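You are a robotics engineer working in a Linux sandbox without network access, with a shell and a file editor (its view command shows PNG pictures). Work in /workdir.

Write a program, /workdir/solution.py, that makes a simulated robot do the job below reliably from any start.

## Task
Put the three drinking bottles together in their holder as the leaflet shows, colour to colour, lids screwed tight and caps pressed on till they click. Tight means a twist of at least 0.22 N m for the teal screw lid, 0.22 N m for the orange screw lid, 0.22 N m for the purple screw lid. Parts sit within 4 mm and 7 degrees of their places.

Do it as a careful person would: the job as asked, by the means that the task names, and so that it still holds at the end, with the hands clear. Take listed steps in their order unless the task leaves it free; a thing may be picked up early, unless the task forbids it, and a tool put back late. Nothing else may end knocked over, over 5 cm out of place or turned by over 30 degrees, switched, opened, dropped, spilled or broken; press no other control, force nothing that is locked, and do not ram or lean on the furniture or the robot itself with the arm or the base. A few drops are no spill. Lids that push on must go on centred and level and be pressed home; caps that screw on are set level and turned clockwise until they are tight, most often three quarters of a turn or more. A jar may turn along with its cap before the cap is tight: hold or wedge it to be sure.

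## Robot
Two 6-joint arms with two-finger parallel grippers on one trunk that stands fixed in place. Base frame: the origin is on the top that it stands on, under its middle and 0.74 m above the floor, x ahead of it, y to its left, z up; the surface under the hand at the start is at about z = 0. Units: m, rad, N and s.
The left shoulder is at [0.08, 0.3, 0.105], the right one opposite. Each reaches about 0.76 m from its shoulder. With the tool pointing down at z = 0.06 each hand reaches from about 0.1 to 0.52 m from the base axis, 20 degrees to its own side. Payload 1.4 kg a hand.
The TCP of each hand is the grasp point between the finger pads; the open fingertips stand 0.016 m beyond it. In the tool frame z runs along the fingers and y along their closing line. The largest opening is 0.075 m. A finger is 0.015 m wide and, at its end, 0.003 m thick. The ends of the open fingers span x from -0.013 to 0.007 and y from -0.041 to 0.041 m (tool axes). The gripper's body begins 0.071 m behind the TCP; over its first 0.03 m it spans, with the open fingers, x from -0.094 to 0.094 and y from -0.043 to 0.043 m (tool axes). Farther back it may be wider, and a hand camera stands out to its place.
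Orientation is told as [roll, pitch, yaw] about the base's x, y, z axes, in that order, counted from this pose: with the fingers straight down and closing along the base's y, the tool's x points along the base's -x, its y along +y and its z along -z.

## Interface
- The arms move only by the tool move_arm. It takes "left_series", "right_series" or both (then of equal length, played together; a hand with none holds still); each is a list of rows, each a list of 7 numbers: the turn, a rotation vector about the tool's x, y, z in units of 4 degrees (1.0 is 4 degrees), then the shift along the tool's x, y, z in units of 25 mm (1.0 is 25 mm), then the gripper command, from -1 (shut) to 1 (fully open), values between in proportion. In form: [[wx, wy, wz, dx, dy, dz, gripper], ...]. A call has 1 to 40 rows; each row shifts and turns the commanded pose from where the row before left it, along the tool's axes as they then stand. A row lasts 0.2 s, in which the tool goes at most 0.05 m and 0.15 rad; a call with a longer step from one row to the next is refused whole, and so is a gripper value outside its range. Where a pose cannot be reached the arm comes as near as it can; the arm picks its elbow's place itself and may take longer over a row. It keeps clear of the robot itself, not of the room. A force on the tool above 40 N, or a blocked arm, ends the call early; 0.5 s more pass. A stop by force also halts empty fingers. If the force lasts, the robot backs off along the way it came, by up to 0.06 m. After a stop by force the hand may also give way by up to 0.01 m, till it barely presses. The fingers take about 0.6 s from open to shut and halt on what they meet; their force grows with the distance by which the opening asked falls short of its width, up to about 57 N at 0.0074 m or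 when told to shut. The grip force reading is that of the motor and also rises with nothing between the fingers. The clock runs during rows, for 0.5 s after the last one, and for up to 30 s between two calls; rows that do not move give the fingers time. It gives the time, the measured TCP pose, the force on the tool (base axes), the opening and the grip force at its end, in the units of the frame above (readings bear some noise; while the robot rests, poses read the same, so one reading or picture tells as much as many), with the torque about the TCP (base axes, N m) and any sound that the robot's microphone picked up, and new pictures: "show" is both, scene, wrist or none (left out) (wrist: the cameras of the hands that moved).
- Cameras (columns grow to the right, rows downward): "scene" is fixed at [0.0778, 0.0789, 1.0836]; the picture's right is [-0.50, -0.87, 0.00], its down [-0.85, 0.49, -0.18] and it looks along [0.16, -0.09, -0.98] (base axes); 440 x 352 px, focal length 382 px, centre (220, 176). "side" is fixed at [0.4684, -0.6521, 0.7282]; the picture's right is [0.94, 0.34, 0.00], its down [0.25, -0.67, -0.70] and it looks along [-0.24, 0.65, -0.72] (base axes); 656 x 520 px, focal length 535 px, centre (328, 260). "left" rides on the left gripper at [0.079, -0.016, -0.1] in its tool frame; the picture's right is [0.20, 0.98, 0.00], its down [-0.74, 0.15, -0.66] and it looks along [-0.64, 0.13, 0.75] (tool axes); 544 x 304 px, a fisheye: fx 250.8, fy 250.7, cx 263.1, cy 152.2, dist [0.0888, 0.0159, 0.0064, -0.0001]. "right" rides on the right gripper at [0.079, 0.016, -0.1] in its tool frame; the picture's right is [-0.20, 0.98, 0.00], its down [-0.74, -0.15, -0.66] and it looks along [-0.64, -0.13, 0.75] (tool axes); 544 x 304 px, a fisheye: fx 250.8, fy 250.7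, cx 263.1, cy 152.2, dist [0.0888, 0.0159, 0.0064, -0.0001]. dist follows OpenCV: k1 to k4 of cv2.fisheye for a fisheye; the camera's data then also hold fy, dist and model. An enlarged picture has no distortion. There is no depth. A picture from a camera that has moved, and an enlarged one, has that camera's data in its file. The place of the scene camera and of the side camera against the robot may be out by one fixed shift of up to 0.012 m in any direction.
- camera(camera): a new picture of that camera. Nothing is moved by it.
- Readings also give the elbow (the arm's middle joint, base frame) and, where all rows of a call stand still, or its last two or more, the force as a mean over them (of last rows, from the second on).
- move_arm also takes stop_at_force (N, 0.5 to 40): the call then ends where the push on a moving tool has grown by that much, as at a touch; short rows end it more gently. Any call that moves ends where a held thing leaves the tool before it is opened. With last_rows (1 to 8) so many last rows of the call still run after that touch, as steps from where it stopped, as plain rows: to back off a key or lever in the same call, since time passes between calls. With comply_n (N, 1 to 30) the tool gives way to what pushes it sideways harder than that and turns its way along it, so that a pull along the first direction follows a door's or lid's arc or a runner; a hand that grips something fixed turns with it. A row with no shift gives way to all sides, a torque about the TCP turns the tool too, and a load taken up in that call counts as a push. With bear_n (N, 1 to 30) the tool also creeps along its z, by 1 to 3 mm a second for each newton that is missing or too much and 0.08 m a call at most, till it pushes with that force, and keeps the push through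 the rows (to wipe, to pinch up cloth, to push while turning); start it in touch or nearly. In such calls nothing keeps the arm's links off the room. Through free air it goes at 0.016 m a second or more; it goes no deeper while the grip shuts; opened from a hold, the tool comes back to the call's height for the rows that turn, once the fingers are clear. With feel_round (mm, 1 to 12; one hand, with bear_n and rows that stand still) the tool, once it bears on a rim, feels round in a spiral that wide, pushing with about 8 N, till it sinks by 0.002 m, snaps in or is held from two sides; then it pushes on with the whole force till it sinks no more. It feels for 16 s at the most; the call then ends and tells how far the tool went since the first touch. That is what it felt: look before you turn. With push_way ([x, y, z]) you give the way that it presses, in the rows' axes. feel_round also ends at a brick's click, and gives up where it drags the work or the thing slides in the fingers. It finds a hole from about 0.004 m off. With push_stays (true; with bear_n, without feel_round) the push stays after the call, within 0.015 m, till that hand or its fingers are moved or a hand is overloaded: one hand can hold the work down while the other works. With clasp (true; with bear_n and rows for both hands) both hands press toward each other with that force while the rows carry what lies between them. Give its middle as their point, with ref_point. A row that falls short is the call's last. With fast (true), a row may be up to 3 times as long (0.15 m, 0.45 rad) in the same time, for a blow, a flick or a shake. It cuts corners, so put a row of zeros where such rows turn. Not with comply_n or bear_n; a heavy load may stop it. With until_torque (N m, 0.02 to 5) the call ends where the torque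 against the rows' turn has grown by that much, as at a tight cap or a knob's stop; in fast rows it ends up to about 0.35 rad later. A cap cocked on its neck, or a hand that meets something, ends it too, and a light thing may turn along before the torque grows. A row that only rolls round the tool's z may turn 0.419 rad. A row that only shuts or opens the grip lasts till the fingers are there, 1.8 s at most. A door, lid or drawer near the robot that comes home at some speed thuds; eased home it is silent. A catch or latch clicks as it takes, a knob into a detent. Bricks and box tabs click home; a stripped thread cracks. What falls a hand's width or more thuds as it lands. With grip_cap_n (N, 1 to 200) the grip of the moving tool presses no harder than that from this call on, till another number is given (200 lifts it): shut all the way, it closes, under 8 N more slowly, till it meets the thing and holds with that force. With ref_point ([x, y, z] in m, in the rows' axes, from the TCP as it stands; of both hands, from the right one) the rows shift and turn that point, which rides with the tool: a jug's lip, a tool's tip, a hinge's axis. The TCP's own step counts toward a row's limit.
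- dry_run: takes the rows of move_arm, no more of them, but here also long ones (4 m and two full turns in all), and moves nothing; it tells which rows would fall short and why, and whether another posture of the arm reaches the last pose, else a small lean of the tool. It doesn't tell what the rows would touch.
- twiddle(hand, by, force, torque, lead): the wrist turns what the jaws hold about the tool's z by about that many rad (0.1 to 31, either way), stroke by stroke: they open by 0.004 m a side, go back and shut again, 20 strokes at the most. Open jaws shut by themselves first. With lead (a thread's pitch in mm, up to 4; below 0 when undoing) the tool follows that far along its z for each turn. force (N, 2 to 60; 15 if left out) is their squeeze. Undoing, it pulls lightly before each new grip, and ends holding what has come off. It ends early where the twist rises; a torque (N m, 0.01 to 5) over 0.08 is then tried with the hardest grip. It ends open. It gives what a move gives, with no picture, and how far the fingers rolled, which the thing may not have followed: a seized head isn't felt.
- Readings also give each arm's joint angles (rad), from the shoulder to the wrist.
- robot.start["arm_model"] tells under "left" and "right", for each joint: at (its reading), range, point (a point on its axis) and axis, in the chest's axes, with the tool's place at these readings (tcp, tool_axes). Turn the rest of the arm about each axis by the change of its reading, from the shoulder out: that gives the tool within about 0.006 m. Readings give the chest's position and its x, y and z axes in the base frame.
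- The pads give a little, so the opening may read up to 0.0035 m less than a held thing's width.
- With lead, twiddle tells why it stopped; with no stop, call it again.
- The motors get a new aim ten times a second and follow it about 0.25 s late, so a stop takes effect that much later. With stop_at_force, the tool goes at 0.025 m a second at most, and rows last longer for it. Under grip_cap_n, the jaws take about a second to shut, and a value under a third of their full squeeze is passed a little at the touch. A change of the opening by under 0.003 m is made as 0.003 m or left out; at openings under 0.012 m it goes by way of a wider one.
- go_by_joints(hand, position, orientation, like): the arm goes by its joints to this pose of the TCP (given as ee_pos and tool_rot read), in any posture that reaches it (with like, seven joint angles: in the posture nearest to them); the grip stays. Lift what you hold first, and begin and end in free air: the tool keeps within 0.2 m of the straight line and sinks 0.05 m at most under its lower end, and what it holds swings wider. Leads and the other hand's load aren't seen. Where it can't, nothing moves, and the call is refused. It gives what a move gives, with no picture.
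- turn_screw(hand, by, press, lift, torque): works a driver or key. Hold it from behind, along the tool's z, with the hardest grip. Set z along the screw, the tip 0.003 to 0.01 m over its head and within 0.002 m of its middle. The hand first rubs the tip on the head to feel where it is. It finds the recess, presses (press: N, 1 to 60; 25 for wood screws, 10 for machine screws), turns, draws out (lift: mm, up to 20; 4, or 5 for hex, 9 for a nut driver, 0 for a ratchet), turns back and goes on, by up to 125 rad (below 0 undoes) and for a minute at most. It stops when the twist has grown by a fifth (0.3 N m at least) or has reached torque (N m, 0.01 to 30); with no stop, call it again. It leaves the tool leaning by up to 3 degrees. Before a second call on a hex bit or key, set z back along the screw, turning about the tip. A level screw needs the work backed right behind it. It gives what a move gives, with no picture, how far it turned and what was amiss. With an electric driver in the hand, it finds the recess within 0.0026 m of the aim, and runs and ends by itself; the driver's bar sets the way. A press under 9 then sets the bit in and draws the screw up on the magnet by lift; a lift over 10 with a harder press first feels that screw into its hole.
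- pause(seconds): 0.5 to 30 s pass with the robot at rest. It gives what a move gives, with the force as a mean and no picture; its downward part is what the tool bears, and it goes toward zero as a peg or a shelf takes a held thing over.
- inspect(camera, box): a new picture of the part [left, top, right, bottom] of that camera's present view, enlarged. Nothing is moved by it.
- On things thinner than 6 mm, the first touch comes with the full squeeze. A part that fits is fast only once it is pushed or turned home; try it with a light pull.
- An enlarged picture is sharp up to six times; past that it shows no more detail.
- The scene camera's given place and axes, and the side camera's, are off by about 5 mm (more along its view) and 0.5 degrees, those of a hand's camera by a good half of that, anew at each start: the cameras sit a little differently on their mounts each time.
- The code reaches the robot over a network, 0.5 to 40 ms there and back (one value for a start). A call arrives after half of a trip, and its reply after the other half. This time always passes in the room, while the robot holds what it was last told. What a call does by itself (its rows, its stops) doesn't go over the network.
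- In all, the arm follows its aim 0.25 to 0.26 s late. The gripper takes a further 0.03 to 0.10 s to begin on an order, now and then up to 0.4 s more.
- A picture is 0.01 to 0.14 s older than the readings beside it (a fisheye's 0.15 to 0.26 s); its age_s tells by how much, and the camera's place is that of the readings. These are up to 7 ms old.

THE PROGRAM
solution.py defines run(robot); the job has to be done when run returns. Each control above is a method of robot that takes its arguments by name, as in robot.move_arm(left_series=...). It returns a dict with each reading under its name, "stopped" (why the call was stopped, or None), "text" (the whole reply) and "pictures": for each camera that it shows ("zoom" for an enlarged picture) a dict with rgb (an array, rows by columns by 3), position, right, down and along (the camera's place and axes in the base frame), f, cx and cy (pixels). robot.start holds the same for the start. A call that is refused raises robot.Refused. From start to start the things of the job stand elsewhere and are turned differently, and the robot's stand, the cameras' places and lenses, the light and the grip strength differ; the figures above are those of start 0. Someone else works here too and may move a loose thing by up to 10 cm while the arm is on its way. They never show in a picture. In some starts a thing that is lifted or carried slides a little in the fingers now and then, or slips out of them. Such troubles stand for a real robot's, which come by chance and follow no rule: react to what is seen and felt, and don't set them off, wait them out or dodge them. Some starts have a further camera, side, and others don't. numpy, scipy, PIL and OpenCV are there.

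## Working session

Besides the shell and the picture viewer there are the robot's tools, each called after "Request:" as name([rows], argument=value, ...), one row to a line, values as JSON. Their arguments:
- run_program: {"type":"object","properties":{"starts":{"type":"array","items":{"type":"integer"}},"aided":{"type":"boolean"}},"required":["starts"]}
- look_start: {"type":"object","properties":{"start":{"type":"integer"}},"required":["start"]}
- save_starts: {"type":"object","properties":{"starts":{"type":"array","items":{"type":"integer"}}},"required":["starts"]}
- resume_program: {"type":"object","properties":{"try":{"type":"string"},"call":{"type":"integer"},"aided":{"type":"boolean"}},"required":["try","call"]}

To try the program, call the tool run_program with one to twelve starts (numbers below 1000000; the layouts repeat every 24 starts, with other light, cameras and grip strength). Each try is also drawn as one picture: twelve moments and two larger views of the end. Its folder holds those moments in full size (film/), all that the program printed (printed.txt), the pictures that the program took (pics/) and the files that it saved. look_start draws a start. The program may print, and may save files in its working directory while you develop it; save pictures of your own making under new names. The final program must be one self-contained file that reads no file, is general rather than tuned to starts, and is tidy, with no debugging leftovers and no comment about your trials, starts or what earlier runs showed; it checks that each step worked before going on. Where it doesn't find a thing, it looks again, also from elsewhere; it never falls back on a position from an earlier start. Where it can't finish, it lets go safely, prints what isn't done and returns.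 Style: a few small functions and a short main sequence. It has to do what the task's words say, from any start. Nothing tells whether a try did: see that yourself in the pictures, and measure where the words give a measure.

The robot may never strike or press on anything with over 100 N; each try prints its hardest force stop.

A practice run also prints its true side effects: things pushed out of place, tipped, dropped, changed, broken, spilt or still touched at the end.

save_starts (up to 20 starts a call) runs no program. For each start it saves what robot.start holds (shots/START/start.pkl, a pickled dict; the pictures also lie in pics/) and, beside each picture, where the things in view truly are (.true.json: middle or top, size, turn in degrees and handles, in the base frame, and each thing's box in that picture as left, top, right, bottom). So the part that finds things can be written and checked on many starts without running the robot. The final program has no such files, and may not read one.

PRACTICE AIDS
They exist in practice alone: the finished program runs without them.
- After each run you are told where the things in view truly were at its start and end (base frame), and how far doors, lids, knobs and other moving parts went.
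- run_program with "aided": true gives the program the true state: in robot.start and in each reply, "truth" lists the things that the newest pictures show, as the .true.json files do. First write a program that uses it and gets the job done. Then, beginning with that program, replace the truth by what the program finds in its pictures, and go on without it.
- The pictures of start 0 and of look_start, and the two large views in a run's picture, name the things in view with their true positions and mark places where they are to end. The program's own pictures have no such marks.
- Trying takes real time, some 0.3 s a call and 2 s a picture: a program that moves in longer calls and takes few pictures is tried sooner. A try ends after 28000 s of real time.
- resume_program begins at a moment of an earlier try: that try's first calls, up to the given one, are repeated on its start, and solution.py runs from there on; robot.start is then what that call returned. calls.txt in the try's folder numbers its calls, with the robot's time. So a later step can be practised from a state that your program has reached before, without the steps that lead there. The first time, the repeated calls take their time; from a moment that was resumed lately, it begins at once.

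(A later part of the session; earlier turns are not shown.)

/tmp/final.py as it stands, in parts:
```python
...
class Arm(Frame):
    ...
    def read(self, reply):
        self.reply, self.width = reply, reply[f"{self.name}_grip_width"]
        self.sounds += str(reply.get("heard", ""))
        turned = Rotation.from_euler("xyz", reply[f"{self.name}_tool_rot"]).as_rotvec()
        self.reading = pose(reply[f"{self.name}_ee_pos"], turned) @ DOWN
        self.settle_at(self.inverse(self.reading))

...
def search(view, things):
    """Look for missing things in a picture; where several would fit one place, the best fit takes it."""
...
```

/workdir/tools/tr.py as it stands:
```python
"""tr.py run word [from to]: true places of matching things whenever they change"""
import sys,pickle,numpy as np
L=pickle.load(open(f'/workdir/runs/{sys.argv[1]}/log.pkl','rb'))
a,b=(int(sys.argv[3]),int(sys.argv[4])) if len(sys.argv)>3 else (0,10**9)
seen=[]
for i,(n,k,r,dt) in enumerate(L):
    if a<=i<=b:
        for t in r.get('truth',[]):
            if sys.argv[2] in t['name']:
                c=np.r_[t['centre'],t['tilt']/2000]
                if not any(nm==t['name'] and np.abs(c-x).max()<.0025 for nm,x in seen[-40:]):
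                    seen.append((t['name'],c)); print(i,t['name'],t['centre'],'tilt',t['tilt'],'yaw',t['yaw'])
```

```bash
cd /workdir; awk -F'[][]' '$2>=941 && $2<=1000' runs/035_start56/notes.txt | cut -c1-200; python tools/tr.py 035_start56 "purple dust" | head -24
```

```text
[941]   see scene H:89 tB:83 oB:80 pB:82 tL:66 oL:63 pL:67 S:73 S:70 tC:77 oC:68 pC:85 U:74 U:74 U:72 V:54 V:51 V:52
[941] plan purple cap 2.5457584744429544 left [-0.2843  0.5765 -0.766   0.002  -0.004   0.0284] [-0.0849  0.14    0.9865  0.1638 -0.2338  0.0061]
[942] TROUBLE no free way for the left arm
[944] checkpoint cap_944
[953]   see scene H:89 tB:82 oB:82 pB:78 tL:65 oL:63 pL:68 S:74 S:71 tC:78 oC:67 pC:85 U:74 U:73 U:72 V:56 V:51 V:53
[953] plan purple cap 3.321718193284323 left [-0.5051  0.5759 -0.6428  0.0035 -0.004   0.0335] [-0.0848  0.1399  0.9865  0.1638 -0.2338  0.006 ]
[955]   move left 34 err [ 4.5 -1.8 -0.7] [ 0.3 -0.   0.7] F [0.1, 1.7, -0.5] T [0.02, 0.0, 0.03] w 0.0526  
[956]   see hand pC:90
[957]   see scene tC:65 pC:73
[958]   move left 3 err [-1.7  0.5  3.1] [-0.7 -0.3 -0.2] F [-2.4, 5.2, -2.1] T [-0.03, -0.02, -0.07] w 0.0526  
[959]   see hand pC:90
[960]   see scene tC:63 pC:81
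[961]   move left 2 err [-0.3  0.8  0.1] [ 0.2  0.3 -0.2] F [-0.1, 1.4, -0.8] T [0.01, 0.01, -0.02] w 0.0526  
[962] width 0.0376 59.9
[963]   move left 4 err [ 0.3 -1.4 -3.7] [0.3 0.2 0. ] F [0.3, 0.2, -1.5] T [-0.04, 0.01, -0.05] w 0.0376  
[964]   move left 22 err [-4.2  1.3  2.2] [-0.1  0.2 -0.3] F [-1.4, -0.2, 0.5] T [0.03, 0.05, 0.01] w 0.0376  
[965]   see hand oL:82 pL:75 S:72 oC:82 pC:65
[966]   see scene 
[966] TROUBLE the purple cap has turned in the fingers
[967] checkpoint cap_967
[968]   move left 27 err [-0.7 -0.3 -1.7] [ 0.  -0.3  0.2] F [0.7, 1.4, 0.7] T [0.03, 0.02, 0.03] w 0.0376  
[977]   see scene H:89 tB:82 oB:81 pB:78 tL:66 oL:64 pL:67 S:74 S:72 tC:78 oC:68 U:74 U:73 U:72 V:54 V:51 V:53
[977] set aside [[-0.6084 -0.7936  0.    ]
[978]   move left 31 err [ 0.2 -2.3  3.7] [-0.2 -0.3 -0. ] F [0.1, 0.3, 0.7] T [-0.02, 0.01, 0.0] w 0.0376  
[979]   see hand tC:81 pC:74
[980]   see scene pC:53
[981]   move left 3 err [0.9 0.3 0.2] [-0.2  0.3  0. ] F [-0.1, -0.3, 0.3] T [0.03, 0.02, -0.03] w 0.0376  
[982]   move left 2 err [ 0.6 -1.   8.4] [-1.  -0.2  0.1] F [0.1, 2.0, 4.1] T [0.55, -0.3, 0.29] w 0.0376 push 
[983]   move left 1 err [ 0.4 -0.1  0.6] [-0.3 -0.2 -0. ] F [0.6, -1.3, 2.6] T [0.39, -0.21, 0.21] w 0.0376 push 
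[985]   move left 3 err [-0.4 -0.7 -4.1] [0.2 0.1 0.4] F [0.4, -1.2, 0.5] T [0.02, -0.01, 0.05] w 0.0527  
[985] checkpoint cap_985
[986]   move left 31 err [3.3 1.9 1.5] [-0.2 -0.1 -0.4] F [2.1, -0.5, -0.6] T [-0.03, -0.01, 0.05] w 0.0527  
[995]   see scene H:89 tB:82 oB:82 pB:78 tL:65 oL:61 pL:67 S:73 S:71 tC:82 oC:67 pC:35 U:74 U:73 U:72 V:57 V:51 V:53
[996]   see scene pC!:29
[997]   move left 19 err [-1.5  1.5 -1.3] [ 0.3 -0.   0.3] F [0.3, 0.2, 0.5] T [0.02, -0.01, 0.06] w 0.0527  
[998]   see hand pC!:35
[999]   see hand H:84 oB:71 pB:65 oL:49 pL:64 tC:70 oC:73
[999]   found pC[ 0.224 -0.137  0.023]z-0.04 lost missing
[1000]   move left 19 err [ 2.8 -2.6 -0.9] [-0.  -0.2 -0.2] F [0.1, 0.2, -0.6] T [0.01, -0.01, -0.05] w 0.0527  
0 purple dust cap [0.161, -0.231, 0.018] tilt 0 yaw -125.0
963 purple dust cap [0.16, -0.232, 0.074] tilt 1 yaw -125.0
964 purple dust cap [0.344, -0.077, 0.219] tilt 0 yaw 12.0
968 purple dust cap [0.115, 0.45, 0.237] tilt 16 yaw 88.0
978 purple dust cap [0.202, -0.162, 0.098] tilt 89 yaw -34.0
981 purple dust cap [0.203, -0.163, 0.041] tilt 89 yaw -33.0
982 purple dust cap [0.204, -0.164, 0.035] tilt 90 yaw -35.0
984 purple dust cap [0.229, -0.144, 0.018] tilt 180 yaw -120.0
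1115 purple dust cap [0.229, -0.15, 0.018] tilt 179 yaw -123.0
1116 purple dust cap [0.228, -0.153, 0.074] tilt 180 yaw -123.0
1117 purple dust cap [0.192, -0.235, 0.078] tilt 91 yaw -139.0
1120 purple dust cap [0.171, -0.204, 0.041] tilt 90 yaw -138.0
1121 purple dust cap [0.172, -0.203, 0.026] tilt 90 yaw -138.0
1123 purple dust cap [0.176, -0.2, 0.02] tilt 90 yaw -138.0
1124 purple dust cap [0.171, -0.205, 0.02] tilt 90 yaw -138.0
1144 purple dust cap [0.168, -0.208, 0.078] tilt 90 yaw -138.0
1145 purple dust cap [0.35, -0.076, 0.221] tilt 1 yaw 174.0
1148 purple dust cap [0.349, -0.078, 0.195] tilt 0 yaw 174.0
1151 purple dust cap [0.351, -0.078, 0.171] tilt 0 yaw 174.0
1155 purple dust cap [0.35, -0.079, 0.167] tilt 0 yaw 174.0
1156 purple dust cap [0.349, -0.08, 0.164] tilt 0 yaw 174.0
1158 purple dust cap [0.35, -0.079, 0.159] tilt 0 yaw 174.0
```

```bash
cd /workdir; awk -F'[][]' '$2>=1083 && $2<=1116' runs/035_start59/notes.txt | cut -c1-200; python tools/tr.py 035_start59 "orange dust" | head -16
```

```text
[1083]   move left 1 err [ 0.4 -0.7 -0.1] [-0.1 -0.4 -0. ] F [-0.8, 0.5, 0.1] T [-0.02, -0.01, -0.02] w 0.0528  
[1083] plan orange cap 3.089917197783876 left [ 0.6369  0.4256 -0.6428 -0.0045 -0.003   0.0335] [ 0.0167  0.0025  0.9999  0.153  -0.2108  0.0026]
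[1085]   move left 38 err [ 4.   2.9 -0.1] [-0.1 -0.3  0.4] F [-0.4, 1.6, -0.3] T [0.04, 0.01, 0.04] w 0.0528  
[1086]   see hand oC:88
[1087]   see scene oC!:32
[1088]   move left 2 err [ 1.2 -0.  -0.1] [0.  0.2 0. ] F [4.3, -7.3, 1.4] T [0.1, -0.06, 0.03] w 0.0528  
[1089]   see hand oC:84
[1090]   see scene oC:36
[1091]   move left 2 err [-2.2 -1.4  3.3] [-0.4  0.3 -0.2] F [-0.1, -0.1, 0.0] T [0.0, 0.03, -0.03] w 0.0528  
[1092]   move left 1 err [-1.3  1.3 -3.1] [0.3 0.1 0. ] F [-2.2, 4.3, -1.1] T [0.0, 0.0, 0.03] w 0.0528  
[1093]   move left 1 err [-0.  -0.7  1.4] [0.2 0.1 0. ] F [-1.0, 2.2, 0.0] T [-0.01, 0.0, -0.01] w 0.0528  
[1094] width 0.0375 57.4
[1095]   move left 4 err [-0.   0.4 -3.4] [-0.2 -0.1 -0. ] F [0.5, 1.6, -0.2] T [-0.05, 0.0, -0.06] w 0.0375  
[1096]   move left 26 err [-1.7 -2.8  1.9] [ 0.3  0.  -0.2] F [0.5, -0.9, 0.1] T [-0.02, 0.0, 0.0] w 0.0375  
[1097]   see hand tL:84 oL:64 S:74 tC:81 oC:69
[1098]   see scene pL:68 tC:38 pC:75
[1099]   move left 2 err [-0.5 -0.1 -0.8] [ 0.1  0.2 -0. ] F [0.5, -0.8, -0.3] T [-0.02, -0.02, -0.01] w 0.0375  
[1100]   see hand tL:79 oL:72 S:67 tC:83 oC:65
[1101]   see scene pL:69 tC:65 pC:74
[1101] line up [ 0.9169 37.0178  0.3968]
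[1102]   move left 2 err [ 0.2  0.1 -0.9] [ 0.1  0.1 -0.1] F [1.5, -2.3, 0.4] T [0.0, 0.02, 0.0] w 0.0375  
[1103]   see hand tL:82 oL:70 tC:79 oC:64
[1104]   see scene tL!:31 pL:69 tC:72 pC:76
[1104] line up [ 0.5766 13.2398  0.2361]
[1105]   move left 1 err [ 0.7 -0.3  0.9] [ 0.  -0.2  0. ] F [-0.7, -1.0, 0.1] T [0.0, 0.02, 0.03] w 0.0375  
[1106]   move left 1 err [-0.   0.5  0.3] [ 0.  -0.2 -0.1] F [-0.6, -2.0, 1.6] T [-0.03, 0.02, -0.01] w 0.0375  
[1107]   move left 1 err [-1.1  0.7  0.7] [ 0.1 -0.   0.1] F [0.1, 1.4, -0.2] T [0.01, 0.01, 0.03] w 0.0375  
[1108]   move left 1 err [-0.1  0.5  1.2] [-0.1 -0.2  0.1] F [-0.9, 2.6, -2.2] T [-0.01, -0.04, 0.01] w 0.0375  
[1109]   move left 1 err [-0.1  0.4 -0.4] [ 0.  -0.1 -0.1] F [0.1, -1.3, 1.0] T [0.03, 0.0, -0.03] w 0.0375  
[1110]   see hand tB:78 tL:80 oL:82 tC:72 oC:71
[1111]   see scene tL:37 pL:68 tC:72 pC:75
[1111] trial [  1.4705  32.8494 178.2539] [('teal dust cap', [0.35, 0.194, 0.158], -15.0, 0), ('orange dust cap', [0.35, 0.109, 0.159], 35.0, 0), ('purple dust cap', [0.35, 0.023, 0.158], 78.0, 0)]
[1111] TROUBLE the orange cap has turned in the fingers
[1112]   move left 2 err [-0.5  1.   0.3] [-0.1 -0.1  0.1] F [-1.4, 0.9, -1.0] T [-0.04, -0.03, 0.01] w 0.0375  
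[1113]   move left 2 err [ 0.9 -0.2 -0.5] [ 0. -0.  0.] F [-2.3, 2.4, -2.2] T [-0.01, -0.02, 0.02] w 0.0375  
[1114] checkpoint cap_1114
[1115]   move left 17 err [119.1 -57.7  -8.5] [  0.8   2.8 -20.1] F [1.2, -0.5, 1.6] T [-0.05, 0.03, 0.06] w 0.0  ['heard: thud', 'stopped in row 12 (left hand): the held thing left the tool; the comm
[1115] TROUBLE the left arm did not get there: stopped in row 12 (left hand): the held thing left the tool; the commanded pose is now the measured one
0 orange dust cap [0.157, -0.212, 0.018] tilt 0 yaw -127.0
1095 orange dust cap [0.159, -0.214, 0.075] tilt 0 yaw -126.0
1096 orange dust cap [0.348, 0.106, 0.218] tilt 1 yaw 35.0
1099 orange dust cap [0.349, 0.108, 0.195] tilt 0 yaw 34.0
1102 orange dust cap [0.35, 0.109, 0.171] tilt 0 yaw 34.0
1106 orange dust cap [0.35, 0.109, 0.166] tilt 0 yaw 34.0
1108 orange dust cap [0.35, 0.109, 0.162] tilt 0 yaw 35.0
1109 orange dust cap [0.35, 0.109, 0.159] tilt 0 yaw 35.0
1112 orange dust cap [0.349, 0.11, 0.189] tilt 0 yaw 35.0
1113 orange dust cap [0.35, 0.11, 0.219] tilt 0 yaw 35.0
1115 orange dust cap [0.259, 0.409, 0.026] tilt 0 yaw 100.0
1141 orange dust cap [0.257, 0.407, 0.083] tilt 0 yaw 100.0
```

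```bash
cd /workdir; python - <<'E'
import glob, re, numpy as np
rows = []
for f in sorted(glob.glob('runs/03[015]*/notes.txt')):
    L = open(f).read().split('\n'); cur = []; F = None
    for i, l in enumerate(L):
        m = re.search(r'move (\w+) (\d+) err .* F \[(.*?)\] T .* push', l)
        if m and int(m[2]) > 3: F = np.linalg.norm([float(x) for x in m[3].split(',')])
        m = re.match(r'\[\d+\] twist (\S+) (\S+)', l)
        if m: cur.append((float(m[1]), float(m[2]), F))
        if 'confirm' in l and cur: rows.append((f[5:-10], cur)); cur = []
t = np.array([[c[-2][1], c[-1][1], c[-2][2], c[-1][2], c[-1][0], len(c)] for _, c in rows if len(c) > 1])
print(len(t)); print(np.percentile(t, [0, 5, 25, 50, 75, 95, 100], axis=0).round(2))
for n, c in rows:
    if c[-1][0] > 3.8 or min(c[-1][1], c[-2][1]) < 0.33: print(n, [(a, b, round(f)) for a, b, f in c[-6:]])
allF = np.array([x[2] for _, c in rows for x in c if x[0] > 2.3]); print(np.percentile(allF, [5, 50, 95, 99, 100]))
E
grep -l "stroke was stopped" runs/*/notes.txt
```

```text
94
[[ 0.33  0.34 23.87 24.57  3.12 10.  ]
 [ 0.37  0.36 25.37 25.13  3.12 10.  ]
 [ 0.41  0.41 26.84 26.66  3.12 11.  ]
 [ 0.44  0.44 27.81 27.88  3.19 11.  ]
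 [ 0.46  0.47 28.75 28.89  3.24 11.  ]
 [ 0.51  0.52 29.66 29.85  3.33 14.35]
 [ 0.58  0.56 30.45 31.58  3.67 18.  ]]
031_start23 [(1.56, -0.001, 6), (1.88, 0.039, 6), (2.19, 0.049, 6), (2.5, 0.054, 27), (2.81, 0.328, 28), (3.12, 0.371, 27)]
035_start61 [(1.67, 0.062, 6), (2.0, 0.076, 7), (2.33, 0.076, 26), (2.67, 0.042, 26), (3.0, 0.329, 27), (3.33, 0.393, 25)]
[25.35947319 27.86557015 29.8910965  30.59700361 31.57815701]
runs/025_start35/notes.txt
runs/035_start69/notes.txt
```

```bash
cd /workdir; awk -F'[][]' '$2>=979 && $2<=1040' runs/035_start62/notes.txt | grep -v "see" | cut -c1-260 | head -40; python tools/tr.py 035_start62 "teal dust" | head
```

```text
[979]   move left 1 err [ 0.1 -0.7  0.6] [ 0.1 -0.3  0.1] F [-0.1, -0.2, 1.3] T [0.0, -0.01, 0.03] w 0.0528  
[979] plan teal cap 10.414952918296036 right [-0.    -0.    -1.     0.     0.     0.036] [ 0.0185  0.0027  0.9998  0.1256 -0.2257  0.0048]
[981]   move right 14 err [0.2 0.  0.5] [0.3 0.1 0. ] F [0.6, 0.4, -0.1] T [-0.03, 0.01, -0.01] w 0.0524  
[984]   move right 2 err [-0.5  0.4  1.7] [ 0.1  0.1 -0.1] F [0.7, 0.5, 0.5] T [-0.01, 0.06, -0.02] w 0.0524  
[987]   move right 2 err [-0.7 -0.5 25.3] [ 0.1  0.1 -0.1] F [0.4, 0.3, 0.9] T [0.02, -0.01, -0.01] w 0.0524  
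[987] TROUBLE the hand met something on its way to the teal cap
[990]   move right 2 err [-0.7  0.  -2.1] [-0.1  0.1  0.1] F [-0.3, -1.1, -0.6] T [0.03, 0.0, 0.02] w 0.0524  
[991]   move right 2 err [0.6 0.2 1. ] [ 0.1 -0.1 -0.1] F [-1.0, -0.6, -0.6] T [0.01, -0.02, -0.03] w 0.0524  
[992]   move right 1 err [ 0.3  0.3 -0.2] [0. 0. 0.] F [-0.5, -0.4, -1.1] T [0.01, 0.01, 0.02] w 0.0524  
[994] checkpoint cap_994
[995]   move right 14 err [ 1.1 -0.2  1. ] [-0.  -0.   0.2] F [0.6, 0.5, -1.1] T [-0.03, -0.02, -0.02] w 0.0524  
[1004] plan teal cap 10.910821134067428 right [ 0.1733 -0.0114 -0.9848 -0.0012  0.0001  0.0359] [ 0.0196  0.0028  0.9998  0.1256 -0.2259  0.0046]
[1006]   move right 14 err [-1.1 -0.6  1.4] [-0.3 -0.2  0.2] F [-0.6, -0.7, 0.1] T [-0.03, 0.03, 0.02] w 0.0524  
[1009]   move right 2 err [ 0.6 -0.2 -0.6] [-0.1  0.2  0.1] F [-0.2, 0.9, 0.9] T [0.0, 0.01, -0.01] w 0.0524  
[1012]   move right 2 err [-0.9 -0.5  0. ] [ 0.   0.  -0.3] F [1.1, -1.1, 1.1] T [-0.02, 0.01, 0.03] w 0.0524  
[1013] width 0.0372 57.4
[1014]   move right 3 err [ 0.2  1.  -2.5] [-0.1  0.1  0.1] F [0.6, -1.1, -1.0] T [0.0, -0.03, 0.01] w 0.0372  
[1014] set aside [[0.     0.     1.    ]
[1015]   move right 8 err [ 1.3 -0.7  2.9] [ 0.4 -0.4 -0.2] F [-0.7, -2.5, -1.5] T [0.02, -0.03, 0.07] w 0.0372  
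[1018]   move right 3 err [-0.3  1.1  1.2] [0.1 0.1 0. ] F [0.6, 0.1, 1.1] T [-0.03, 0.04, 0.06] w 0.0372  
[1019]   move right 2 err [-0.4  1.3  7.8] [ 0.4  0.2 -0. ] F [2.2, 4.0, 5.7] T [-0.11, -0.02, 0.04] w 0.0372 push 
[1020]   move right 1 err [-0.4 -0.7  0.9] [-0.3  0.2 -0.1] F [-0.4, -1.6, 0.9] T [0.01, 0.05, -0.02] w 0.0372 push 
[1022]   move right 4 err [-1.5  0.3 -3.3] [-0.3  0.3 -0.1] F [-0.4, 0.6, 0.0] T [0.0, 0.0, -0.01] w 0.0532  
[1022] checkpoint cap_1022
[1023]   move right 19 err [ 3.2 -2.3  2.1] [-0.2 -0.2  0.1] F [1.8, 0.1, 0.8] T [-0.05, -0.03, -0.04] w 0.0532  
[1033]   move right 1 err [-0.3  0.2 -0.3] [ 0.1  0.1 -0.1] F [0.3, -0.1, 0.6] T [-0.02, 0.0, -0.03] w 0.0532  
[1033] plan teal cap 1.1290444222981981 left [-0.0327  0.4989 -0.866   0.      0.      0.029 ] [-0.0588  0.1472  0.9874  0.1722  0.0121  0.0024]
[1035]   move left 22 err [-0.2  1.7 -1.9] [-0.1  0.2 -0. ] F [-0.2, 0.7, 0.8] T [0.01, -0.02, 0.02] w 0.0528  
[1038]   move left 3 err [-0.9  0.8 -1.2] [ 0.1 -0.1  0.1] F [0.0, 2.1, -0.2] T [0.01, 0.0, 0.0] w 0.0528  
0 teal dust cap [0.129, -0.228, 0.018] tilt 0 yaw -180.0
1014 teal dust cap [0.128, -0.227, 0.076] tilt 0 yaw -180.0
1015 teal dust cap [0.174, 0.013, 0.078] tilt 1 yaw -165.0
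1018 teal dust cap [0.173, 0.015, 0.025] tilt 1 yaw -165.0
1019 teal dust cap [0.173, 0.015, 0.018] tilt 0 yaw -165.0
1043 teal dust cap [0.172, 0.017, 0.074] tilt 1 yaw -165.0
1044 teal dust cap [0.349, 0.194, 0.221] tilt 0 yaw -109.0
1047 teal dust cap [0.349, 0.195, 0.196] tilt 0 yaw -109.0
1050 teal dust cap [0.35, 0.195, 0.171] tilt 0 yaw -108.0
1054 teal dust cap [0.35, 0.196, 0.165] tilt 0 yaw -108.0
```

```bash
cd /workdir && cat src/p8_skills.py
```

```text
# ---------------------------------------------------------------------------------------------- handling

ASKEW = 25 * DEG


def reach_for(world, arm, part, anchor, grip):
    """Bring the open fingers round a part, with two looks on the way; the grip is given in the anchor's axes."""
    planned = anchor.pose()
    arm.set_fingers(opening_for(part))
    travel(world, arm, arm.joints_for(planned @ grip @ slide(Z, -STAND_OFF)))
    for back in (0.025, 0):
        shown = world.look_at(arm, [part], part.hull())[part]
        if not shown or any(t.found and t.trust < LOST and not t.parent for t in world.needed):
            world.look_round(arm, part)
            raise Trouble(f"the {part.name} or a thing beside it does not show where it was")
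        if angle_between(anchor.pose()[:3, 2], planned[:3, 2]) > ASKEW:
            raise Trouble(f"the {part.name} lies otherwise than it seemed")
        goal = spun_like(anchor.pose(), planned) @ grip
        if arm.glide(goal @ slide(Z, -back)):
            raise Trouble(f"the hand met something on its way to the {part.name}")
    arm.settle_on(goal)


def holds(arm, part):
    return arm.width > max(HOLDS[part.kind].least - 9 * MM, 3 * MM)


def close_on(arm, part):
    arm.set_fingers(0)
    note("width", arm.width, arm.reply[f"{arm.name}_finger_force"])
    if not holds(arm, part) or arm.width > HOLDS[part.kind].most + 5 * MM:
        part.doubt()
        raise Trouble(f"the fingers closed to {arm.width / MM:.0f} mm on the {part.name}")


def pick(world, arm, part, grip):
    """Grip a part and lift it. From then on it rides with the tool, centred between the fingers."""
    reach_for(world, arm, part, part, grip)
    close_on(arm, part)
    if part.shape is SHAPES["sleeved straw"]:
        sleeve = Thing(world.belief, "sleeve")
        sleeve.reset(part.pose(), spread(1, 1))
        part.shape, sleeve.found, sleeve.trust = SHAPES["straw"], True, SURE
        world.things.append(sleeve)
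    held = inv(arm.tool.pose()) @ part.pose()
    centre = carry(held, inv(held)[2, 3] * Z[None])[0]
    held = pose(centre * [1, 0, 1], np.cross(held[:3, 2], held[:3, 2] * [1, 0, 1])) @ pose(-centre) @ held
    part.reset(held, spread(0, 0), arm.tool)
    part.loosen_in(arm.tool.pose(), spread([2, 0.6, 2], [1.5, 2.5, 1.5]))
    arm.load, arm.tries = part, 0
    carry_to(arm, lifted(part, part.pose(), arm.tool.pose(), LIFT) @ held)


def carry_to(arm, T, **options):
    """Move the held part along a straight line to a pose."""
    if angle_between(T[:3, 2], arm.load.pose()[:3, 2]) > ASKEW:
        raise Trouble(f"the {arm.load.name} has turned in the fingers")
    stopped = arm.glide(spun_like(T, arm.load.pose()) @ inv(arm.load.local), **options)
    if not holds(arm, arm.load):
        raise Trouble(f"the {arm.load.name} slipped out of the fingers")
    if stopped:
        raise Trouble(f"the {arm.load.name} met something: {stopped}")


def bring_over(world, arm, T, costs, rise):
    """Carry the held part to a point over a pose, turned as the costs favour."""
    tool = T @ SPINS[costs.argmin()] @ inv(arm.load.local)
    travel(world, arm, arm.joints_for(lifted(arm.load, T, tool, rise)))


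def misfit(part, T):
    """How far a part is beside and above a pose, and how far it leans from it."""
    here = inv(T) @ part.pose()
    return norm(here[:2, 3]), here[2, 3], angle_between(here[:3, 2], Z)


def watch(world, arm, *others):
    """Look at the held part, which may have slid in the fingers, and at what lies round its foot."""
    part = arm.load
    points = part.pose()[:3, 3] + 0.04 * grid(*[(-1, 1)] * 3)
    for jolt in (0.5, 10, 3):
        part.jolt(jolt)
        shown = world.look_at(arm, [part, *others], points)
        if shown[part]:
            return shown
        points = part.hull()
    raise Trouble(f"the {part.name} does not show in the fingers")


def line_up(world, arm, place, height, tolerance):
    """Hold the part about that high over its place, and correct and look until it is centred and level."""
    part = arm.load
    for _ in range(5):
        for sink in np.linspace(3 * MM, 0, 5):
            carry_to(arm, place.pose(height + sink))
            beside, above, _ = misfit(part, place.pose())
            if beside < 0.7 * tolerance and -3 * MM < above - height < 5 * MM:
                break
        watch(world, arm, place.seat)
        beside, _, lean = misfit(part, place.pose())
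        note("line up", np.array(misfit(part, place.pose())) / [MM, MM, DEG])
        if beside < tolerance and lean < 1.2 * DEG:
            return


def peck(arm, behind, radius):
    """Tap a part that sticks on a rim round a small circle; the arm's aim lies behind lower than the tool."""
    taps = radius * radial(np.repeat(around(8), 4)) + np.outer(np.tile([1, 1, -7, -7], 8) * MM, Z)
    arm.follow(arm.joints_for(pose(np.vstack([taps, -4 * MM * Z]) + behind * Z) @ arm.tool.pose()))


def ease_in(arm, place, height, step):
    """Lower the held part to a height over its place in steps, each of which centres it anew. How low it got."""
    above, behind = misfit(arm.load, place.pose())[1], 0
    for radius in (2.5 * MM, 4 * MM, None):
        while above > height + MM and behind < 0.011:
            aim = max(above - max(3 * MM, min(step, (above - height) / 2)), height - MM)
            carry_to(arm, place.pose(aim))
            above = misfit(arm.load, place.pose())[1]
            behind += above - aim
        if above < height + 3 * MM:
            break
        note("peck", above / MM, radius)
        peck(arm, behind, radius) if radius else carry_to(arm, place.pose(above + behind))
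        above, behind = misfit(arm.load, place.pose())[1], 4 * MM
    return above


def touch_down(arm, T):
    """Lower the held part a little beyond a pose, so that it bears lightly on what it meets, and ease off."""
    carry_to(arm, slide(Z, -6 * MM) @ T, push=downward(0), spacing=0.012)
    arm.follow([arm.q], push=downward(0))


def insert(world, arm, place):
    """Line the held part up with its place and lower it in; where it lands on the rim, try anew."""
    part, seat, heights = arm.load, place.seat, SEATS[arm.load.kind]
    seat.jolt(0.5)
    seat.trust = SURE
    if not watch(world, arm, seat)[seat] and seat.trust < SURE / 2:
        seat.doubt()
        raise Trouble(f"the {seat.name} does not show where it was")
    if heights.clear - heights.fit > 8 * MM:
        line_up(world, arm, place, heights.clear + 6 * MM, 2.5 * MM)
    trial = max(heights.fit - 0.01, heights.leave + MM * (part.kind == "cap"))
    for _ in range(4):
        line_up(world, arm, place, heights.fit + 4 * MM, heights.play)
        ease_in(arm, place, trial, 3 * MM)
        seat.jolt(0.5)
        watch(world, arm, seat)
        note("trial", np.array(misfit(part, place.pose())) / [MM, MM, DEG], truth_of(part.kind))
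        entered = misfit(part, place.pose())[1] < (heights.fit + trial) / 2
        if entered and ease_in(arm, place, heights.leave + 3 * MM, heights.fit / 10) < heights.leave + 8 * MM:
            return touch_down(arm, place.pose(heights.leave))
    raise Trouble(f"the {part.name} does not go in")


def open_and_leave(arm):
    arm.set_fingers(arm.gape)
    arm.glide(arm.tool.pose() @ slide(Z, -STAND_OFF), partly=True)


def let_go(arm, local, parent=None):
    """Open the fingers and back away along them; the part is expected to settle at that pose."""
    part, arm.load = arm.load, None
    part.reset(local, spread(1.5, 1.5), parent)
    open_and_leave(arm)


def confirm(world, arm, place, highest):
    """See that the part which the hand has left sits at its place, in doubt also from elsewhere.

    If it does not, it counts as loose again.
    """
    part, expected = place.part, place.part.local
    world.holder.jolt(1)
    for doubt in (0, 1.5, 4, 8):
        if doubt:
            part.reset(expected, spread(doubt, 1.5 * doubt), place.seat)
            arm = move_to_face(world, part)
        shown = world.look_at(arm, [part, place.seat], part.hull())[part]
        beside, above, lean = misfit(part, place.pose())
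        note("confirm", part.name, shown > 0.45, np.array([beside / MM, above / MM, lean / DEG]), truth_of(part.kind))
        if shown > 0.45 and beside < 4 * MM and above < highest and lean < 6 * DEG:
            part.local = slide(Z, max(-above - MM, 0)) @ part.local
            return
    place.part, part.mishaps = None, part.mishaps + 1
    part.attach(None) if shown else world.lose(part)
    raise Trouble(f"the {part.name} does not sit at its place")


def set_aside(world, arm, place):
    """Put the held part down on the bare table, where a new grip can take it on to its place."""
    part, grip = arm.load, inv(arm.load.local)[None]
    T = plan_stopover(world, part, [Take(0, arm, grip)], place)[2]
    if T is None:
        raise Trouble(f"no place to put the {part.name} down")
    note("set aside", T[:3, 2:].T)
    bring_over(world, arm, T, table_costs(world, part, T, arm, grip), LIFT)
    with contextlib.suppress(Trouble):
        watch(world, arm)
    carry_to(arm, slide(Z, 8 * MM) @ T)
    touch_down(arm, T)
    let_go(arm, part.pose())
    part.mishaps += 1
    part.doubt()


def draw_back(world, arm):
    """After trouble, give up a load that has slipped, and leave a tight spot."""
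    slipped = arm.load and not holds(arm, arm.load)
    if slipped:
        world.lose(arm.load)
        arm.load = None
    if arm.load:
        arm.load.mishaps += 1
    else:
        arm.set_fingers(arm.gape)
    for _ in range(5):
        if clearance(world, arm, arm.q[None], arm.width, arm.carried())[0] < PATH_MARGIN:
            here = arm.tool.pose()
            arm.glide(slide(Z, 0.03) @ here if arm.load or slipped else here @ slide(Z, -0.03), partly=True)


# ---------------------------------------------------------------------------------------------- fastening

TIGHT, FREE_TURNS, MOST_TURNS = 0.3, 2.3, 7


def twist_once(arm, path, push):
    """One clockwise stroke under a push; returns the twist at its end, by the torque read and the wrist's lag."""
    stopped = arm.follow(path, push=downward(push), rest=2)
    lag = Rotation.from_matrix((arm.reading @ inv(arm.frames(path[-1])[-1]))[:3, :3]).as_rotvec()[2]
    twist = (arm.reply[f"{arm.name}_torque"][2] + STIFFNESS[-1] * lag) / 2
    arm.follow([arm.q] if stopped else path[-1:], push=downward(0))
    if stopped:
        raise Trouble(f"the stroke was stopped: {stopped}")
    return twist


def screw_tight(world, place):
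    """Turn a lid stroke by stroke till the twist stays high; a firm push keeps the bottle from turning along."""
    lid, bottle = place.part, place.seat
    arm, stroke = plan_stroke(world, lid)
    note("stroke", arm.name, len(stroke), stroke[0][:3, 2])
    reach_for(world, arm, lid, bottle, stroke[0])
    poses, twists = bottle.pose() @ stroke, [0]
    path = arm.joints_for(poses)
    for turns in np.arange(0, MOST_TURNS, (len(stroke) - 1) / len(SPINS)):
        close_on(arm, lid)
        twists.append(twist_once(arm, path, LID_PUSH if turns > FREE_TURNS or max(twists) > TIGHT / 2 else 8))
        note("twist", round(turns, 2), round(twists[-1], 3))
        if min(twists[-2:]) > TIGHT:
            break
        arm.set_fingers(arm.gape)
        arm.follow(path[::-1])
        arm.settle_on(poses[0])
    lid.reset(place.local @ slide(Z, 2 * MM), spread([1, 1, 4], 1), bottle)
    open_and_leave(arm)
    confirm(world, arm, place, highest=8 * MM)
    if min(twists[-2:]) < TIGHT or misfit(lid, place.pose())[1] > 3 * MM:
        raise Trouble(f"the {lid.name} is not tight")


def press_home(arm):
    """Press the gripped cap down, harder each time, as far as the arm allows. True if it clicks."""
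    q = arm.q
    for force in (CAP_PUSH, 22, 30):
        if "snap" not in arm.sounds and (force == CAP_PUSH or arm.give(q, force) < 1):
            arm.follow(np.linspace(q, arm.strained(q, downward(force)), 5)[1:], rest=2, push=downward(0))
            arm.follow([q], push=downward(0))
    return "snap" in arm.sounds


def press_again(world, place):
    """Grip a cap that has not clicked with the arm that can press hardest there, and press it home."""
    cap = place.part
    _, arm, grip = best_take(ways_to_take(world, cap, cap.pose()),
                             lambda arm, grips: hold_costs(world, arm, cap, cap.pose(), grips, 0, 22))
    if arm is None:
        raise Trouble(f"no room to press the {cap.name}")
    reach_for(world, arm, cap, cap, grip)
    arm.sounds = ""
    close_on(arm, cap)
    clicked = press_home(arm)
    open_and_leave(arm)
    confirm(world, arm, place, highest=4 * MM)
    if not clicked:
        raise Trouble(f"the {cap.name} does not click")
```

```bash
cd /workdir && cat src/p2_shapes.py
```

```text
# ---------------------------------------------------------------------------------------------- shapes

class Shape:
    """A solid in its own axes. Its marks are surface points by paint, where None is the part's own paint."""

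    def hides(self, points, eye):
        """Which of the points this solid hides from the eye."""
        way = unit(eye - points)
        along = ((self.middle - points) * way).sum(1)
        half = np.sqrt(np.maximum(self.reach ** 2 + along ** 2 - ((self.middle - points) ** 2).sum(1), 0))
        first, last = np.maximum(along - half, 0.5 * MM), np.minimum(along + half, norm(eye - points, axis=1))
        hidden = (half > 0) & (last > first)
        depth = first[hidden, None] + (last - first)[hidden, None] * np.linspace(0, 1, 48) ** 1.5
        samples = points[hidden, None] + way[hidden, None] * depth[..., None]
        hidden[hidden] = (self.distance(samples) < -0.3 * MM).any(1)
        return hidden


class Turned(Shape):
    """A round part. Its profile lists radius and height in mm, and whether a crease shows there."""
    CELL = 0.25 * MM

    def __init__(self, profile, rings, **other_rings):
        profile = np.array(profile, float)
        self.corners, self.creased = profile[:, :2] * MM, profile[:, 2] > 0
        self.marks = {paint: np.vstack([r * radial(around(12)) + h * Z for r, h in group]) * MM
                      for paint, group in {None: rings, **other_rings}.items()}
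        self.sides = np.roll(self.corners, -1, 0) - self.corners
        self.normals = unit(self.sides[:, ::-1] * [1, -1])
        self.radius, self.height = self.corners.max(0)
        self.middle, self.reach = Z * self.height / 2, np.hypot(self.radius, self.height / 2)
        solid = np.zeros((int(self.height / self.CELL) + 200, int(self.radius / self.CELL) + 100), np.uint8)
        cv2.fillPoly(solid, [np.round((self.corners / self.CELL + [-0.5, 99.5]) * 8).astype(np.int32)], 1, shift=3)
        outside, inside = (cv2.distanceTransform(m, cv2.DIST_L2, 5) for m in (1 - solid, solid))
        self.field = (outside - inside + solid) * self.CELL

    def distance(self, points):
        row, column = points[..., 2] / self.CELL + 100, np.hypot(points[..., 0], points[..., 1]) / self.CELL
        i, j = np.clip(row, 0, len(self.field) - 1), np.minimum(column, self.field.shape[1] - 1)
        return self.field[i.astype(int), j.astype(int)] + np.hypot(row - i, column - j) * self.CELL

    def bulk(self, points):
        """Roughly the distance from the part, were it solid."""
        beyond_ends = np.abs(points[:, 2] - self.height / 2) - self.height / 2
        return np.maximum(norm(points[:, :2], axis=1) - self.radius, beyond_ends)

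    def edges(self, eye, spacing):
        """Points, directions and group numbers of the outlines and creases that the eye sees."""
        out, facing, rows = np.hypot(*eye[:2]), np.arctan2(eye[1], eye[0]), []
        for k, ((r, h), side, normal) in enumerate(zip(self.corners, self.sides, self.normals)):
            if r > 0:
                angle = around(max(10, int(2 * np.pi * r / spacing)))
                sight = np.c_[out * np.cos(angle) - r, np.full(len(angle), eye[2] - h)]
                below, above = sight @ self.normals[k - 1] > 0, sight @ normal > 0
                rows += [(r, h, a, 0, 1, 0, k) for a in angle[(below != above) | (below & self.creased[k])]]
            count = int(norm(side) / spacing + 0.3)
            grazing = (normal[0] * r - normal[1] * (eye[2] - h)) / (normal[0] * out + 1e-9)
            if normal[0] > 0.3 and abs(grazing) < 0.98:
                rows += [(*(r, h) + side * (i + 0.5) / count, way * np.arccos(grazing), way * side[0], 0,
                          way * side[1], k + 50) for i in range(count) for way in (1, -1)]
        r, h, angle, outward, along, upward, group = np.array(rows).T[..., None]
        spoke = radial(angle[:, 0] + facing)
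        points = spoke * r + Z * h
        seen = ~self.hides(points, eye)
        return points[seen], unit(spoke * outward + np.cross(Z, spoke) * along + Z * upward)[seen], group[seen, 0]

    def hull(self):
        """Balls that stand for the part while it is carried."""
        heights = np.linspace(3 * MM, self.height - 3 * MM, int(self.height / 0.015) + 2)
        ring = radial(around(int(self.radius / 0.0025) + 1)) * (self.radius - 3 * MM)
        points = (ring + heights[:, None, None] * Z).reshape(-1, 3)
        return np.c_[points, np.full(len(points), 3 * MM)]


class Block(Shape):
    """A box that stands on its origin, with more lines (lists of points) drawn on it."""

    def __init__(self, size, lines, marks, **other_marks):
        self.half, self.marks = np.array(size) / 2, {None: marks, **other_marks}
        self.middle, self.reach, self.radius = Z * self.half[2], norm(self.half), self.half[0]
        top = rectangle(0, 0, *self.half[:2], size[2])
        self.lines = [top, *lines] + [np.array([corner, corner * [1, 1, 0]]) for corner in top[:4]]

    def distance(self, points):
        beyond = np.abs(points - self.middle) - self.half
        return norm(np.maximum(beyond, 0), axis=-1) + np.minimum(beyond.max(-1), 0)

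    bulk = distance

    def hull(self):
        return np.c_[self.middle + self.half * grid(*[(-1, 1)] * 3), np.zeros(8)]

    def edges(self, eye, spacing):
        rows = []
        for k, line in enumerate(self.lines):
            run = np.r_[0, np.cumsum(norm(np.diff(line, axis=0), axis=1))]
            at = np.arange(spacing / 2, run[-1], spacing)
            here, ahead = (np.stack([np.interp(at + d, run, c) for c in line.T], 1) for d in (0, 1e-5))
            rows.append(np.c_[here, unit(ahead - here), np.full(len(at), k)])
        rows = np.vstack(rows)
        rows = rows[~self.hides(rows[:, :3], eye)]
        return rows[:, :3], rows[:, 3:6], rows[:, 6]


class Fingers(Block):
    """The outline of the open fingers: lines on one of them, in mm and the tool's axes, and their mirror images."""

    def __init__(self, *lines):
        self.lines = [np.array(line) * [1, side, 1] * MM for line in lines for side in (1, -1)]
        self.half, self.middle, self.reach, self.radius, self.marks = np.zeros(3), np.zeros(3), 0.06, 0.04, {}


def rectangle(x, y, half_x, half_y, z):
    return [x, y, z] + np.array([(1, 1, 0), (-1, 1, 0), (-1, -1, 0), (1, -1, 0), (1, 1, 0)]) * [half_x, half_y, 0]


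def circle(x, y, radius, z):
    return [x, y, z] + radius * radial(np.linspace(0, 2 * np.pi, 73))


COLOURS = ("teal", "orange", "purple")
POCKETS = {colour: np.array([0.01, y, 0]) for colour, y in zip(COLOURS, (0.086, 0, -0.086))}
SHAPES = {
    "bottle": Turned([(0, 0, 0), (26.7, 0, 1), (29, 2.5, 0), (29, 91, 0), (27.5, 95, 0), (25.3, 97.7, 0),
                      (23.7, 99.3, 1), (23.7, 112.5, 0), (23.1, 114, 1), (21.7, 114, 1), (21.7, 99, 0), (26, 94, 0),
                      (26, 4, 0), (0, 4, 0)], [(29, 10), (29, 35), (29, 60), (29, 85), (27.5, 95), (15, 0), (15, 4)]),
    "basket": Turned([(0, 0, 0), (9, 0, 1), (20.3, 14, 1), (20.3, 62, 0), (23.8, 62, 1), (23.8, 64.5, 1),
                      (20.4, 64.5, 1), (20.4, 74, 1), (17.8, 74, 1), (17.8, 15, 0), (8, 3, 0), (0, 3, 0)],
                     [(15, 7), (20.3, 17), (20.3, 38), (20.3, 58), (22, 64.5), (19.1, 74)]),
    "lid": Turned([(24.5, 0, 1), (28.4, 0, 1), (28.5, 25.4, 0), (26.1, 29, 1), (16, 29, 1), (16, 35, 1), (15, 36, 1),
                   (6.3, 36, 1), (4.5, 34.2, 1), (4.5, 26, 1), (24.5, 26, 0)],
                  [(28.5, 8), (28.5, 20), (22, 29), (11, 36), (15, 26)]),
    "straw": Turned([(0, 0, 0), (3, 0, 0), (4, 3, 0), (4, 128, 0), (7, 128, 1), (7, 145.5, 0), (5.5, 150, 1),
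                     (2.4, 150, 1), (2.4, 140, 0), (0, 140, 0)], [(4, 70), (4, 90), (4, 110)]),
    "sleeved straw": Turned([(0, 0, 0), (7, 0, 1), (7, 46, 1), (4, 46, 1), (4, 128, 0), (7, 128, 1), (7, 145.5, 0),
                             (5.5, 150, 1), (2.4, 150, 1), (2.4, 140, 0), (0, 140, 0)],
                            [(4, 70), (4, 90), (4, 110)], dark=[(7, 15), (7, 35)]),
    "sleeve": Turned([(0, 0, 0), (7, 0, 1), (7, 46, 1), (4.7, 46, 1), (4.7, 1, 0), (0, 1, 0)], [(7, 15), (7, 35)]),
    "cap": Turned([(16.3, 0, 1), (19.5, 0, 1), (19.5, 32, 1), (16, 36, 1), (0, 36, 0), (0, 33, 0), (16.3, 33, 0)],
                  [(19.5, 8), (19.5, 24), (11, 36), (8, 33)]),
    "cup": Turned([(0, 0, 0), (24, 0, 1), (24, 42, 1), (21.5, 42, 1), (21.5, 1, 0), (0, 1, 0)],
                  [(24, 20), (22.7, 42), (21.5, 30)]),
    "holder": Block((0.104, 0.27, 0.034), [circle(x, y, 0.03, 0.034) for x, y, _ in POCKETS.values()]
                    + [rectangle(-0.04, y, 0.012, 0.022, 0.034)[[3, 0, 1]] for _, y, _ in POCKETS.values()],
                    grid((-0.04, 0, 0.042), (-0.125, -0.043, 0.043, 0.125), [0.034]),
                    **{colour: grid((-0.046, -0.035), (y - 0.013, y, y + 0.013), [0.034])
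                       for colour, (_, y, _) in POCKETS.items()}),
    "fingers": Fingers([(-7.8, 36.2, 5), (-38.6, 37.9, -30)], [(8.4, 38.4, 14), (8.6, 42.5, -8)],
                       [(8.8, 43.5, -15), (8.9, 57.1, -48)]),
    "leaflet": Block((0.305, 0.43, 0.004), [], None),
    "next bench": Block((0.7, 0.3, 0.1), [], None),
    "next job": Block((0.1, 0.3, 0.52), [], None),
}

# In the leaflet's order: what each part sits on and how high over that one's foot. Then how far over this
# place the part is still clear of everything, where the close fit begins, where the fingers leave it, and
# how far off centre it may come in.
Seat = collections.namedtuple("Seat", "on height clear fit leave play")
SEATS = {"bottle": Seat("holder", 0.008, 0.026, 0.026, 0, 0.001),
         "basket": Seat("bottle", 0.052, 0.062, 0.058, 0.016, 0.002),
         "lid": Seat("bottle", 0.103, 0.023, 0.0135, 0.009, 0.0008),
         "straw": Seat("lid", -0.092, 0.128, 0.128, 0, 0.0008),
         "cap": Seat("lid", 0.029, 0.029, 0.007, 0.001, 0.001)}


class Thing(Frame):
    """Something on the table. It is no obstacle and hides nothing until it has been found."""

    def __init__(self, belief, kind, colour=None):
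        super().__init__(belief, pose(), spread(0, 0))
        self.kind, self.colour, self.shape = kind, colour, SHAPES["sleeved straw" if kind == "straw" else kind]
        self.name = f"{colour} {kind}" if colour else kind
        self.paint = colour or {"holder": "wood", "cup": "dark", "sleeve": "dark"}.get(kind, "white")
        self.found, self.trust, self.looks, self.mishaps = False, 0, 0, 0

    def middle(self):
        return carry(self.pose(), self.shape.middle[None])[0]

    def hull(self):
        return carry(self.pose(), self.shape.hull()[:, :3])

    def jolt(self, size):
        """Allow that it has slid in the fingers, or that it or what it sits in has been nudged."""
        if isinstance(self.parent, Thing):
            self.parent.jolt(min(size, 3))
            self.loosen(size * spread(0.1, 0.2))
        elif self.parent:
            self.loosen_in(self.parent.pose(), size * spread([1, 0.15, 1], [0.5, 1.4, 0.5]))
        else:
            lean = 0.2 * size * (self.kind != "holder")
            self.loosen_in(pose(self.middle()), size * spread([1, 1, lean / 2], [lean, lean, 0.5]))

    def turn_over(self):
        """Suppose that it lies the other way round."""
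        flip, F = slide(Z, self.shape.height) @ spin(Y, np.pi), np.eye(len(self.belief.P))
        F[self.slot, self.slot] = adjoint(flip)
        self.local, self.belief.P = self.local @ flip, F @ self.belief.P @ F.T

    def suppositions(self):
        """What may have happened to it, if it does not show as expected."""
        fallen = self.mishaps and self.kind in SEATS and not isinstance(self.parent, Thing)
        return [lambda: self.jolt(3), lambda: self.jolt(7)] + [self.turn_over] * bool(fallen)

    def doubt(self):
        """Allow that it, or what it sits in, has been moved."""
        if isinstance(self.parent, Thing):
            return self.parent.doubt()
        self.trust, self.looks = min(self.trust, 0.1), 0
        self.jolt(8)


class Place:
    """Where a part of one kind belongs at the bottle of one colour, once the place before it is done."""

    def __init__(self, kind, colour, seat, before):
        self.colour, self.name, self.seat, self.before = colour, f"{kind} ({colour})", seat, before
        self.local = pose(POCKETS[colour] * (kind == "bottle") + SEATS[kind].height * Z)
        self.part, self.done = None, False

    def pose(self, above=0):
        return self.seat.pose() @ self.local @ slide(Z, above)

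    def is_open(self):
        return not self.done and (self.before is None or self.before.done)
```

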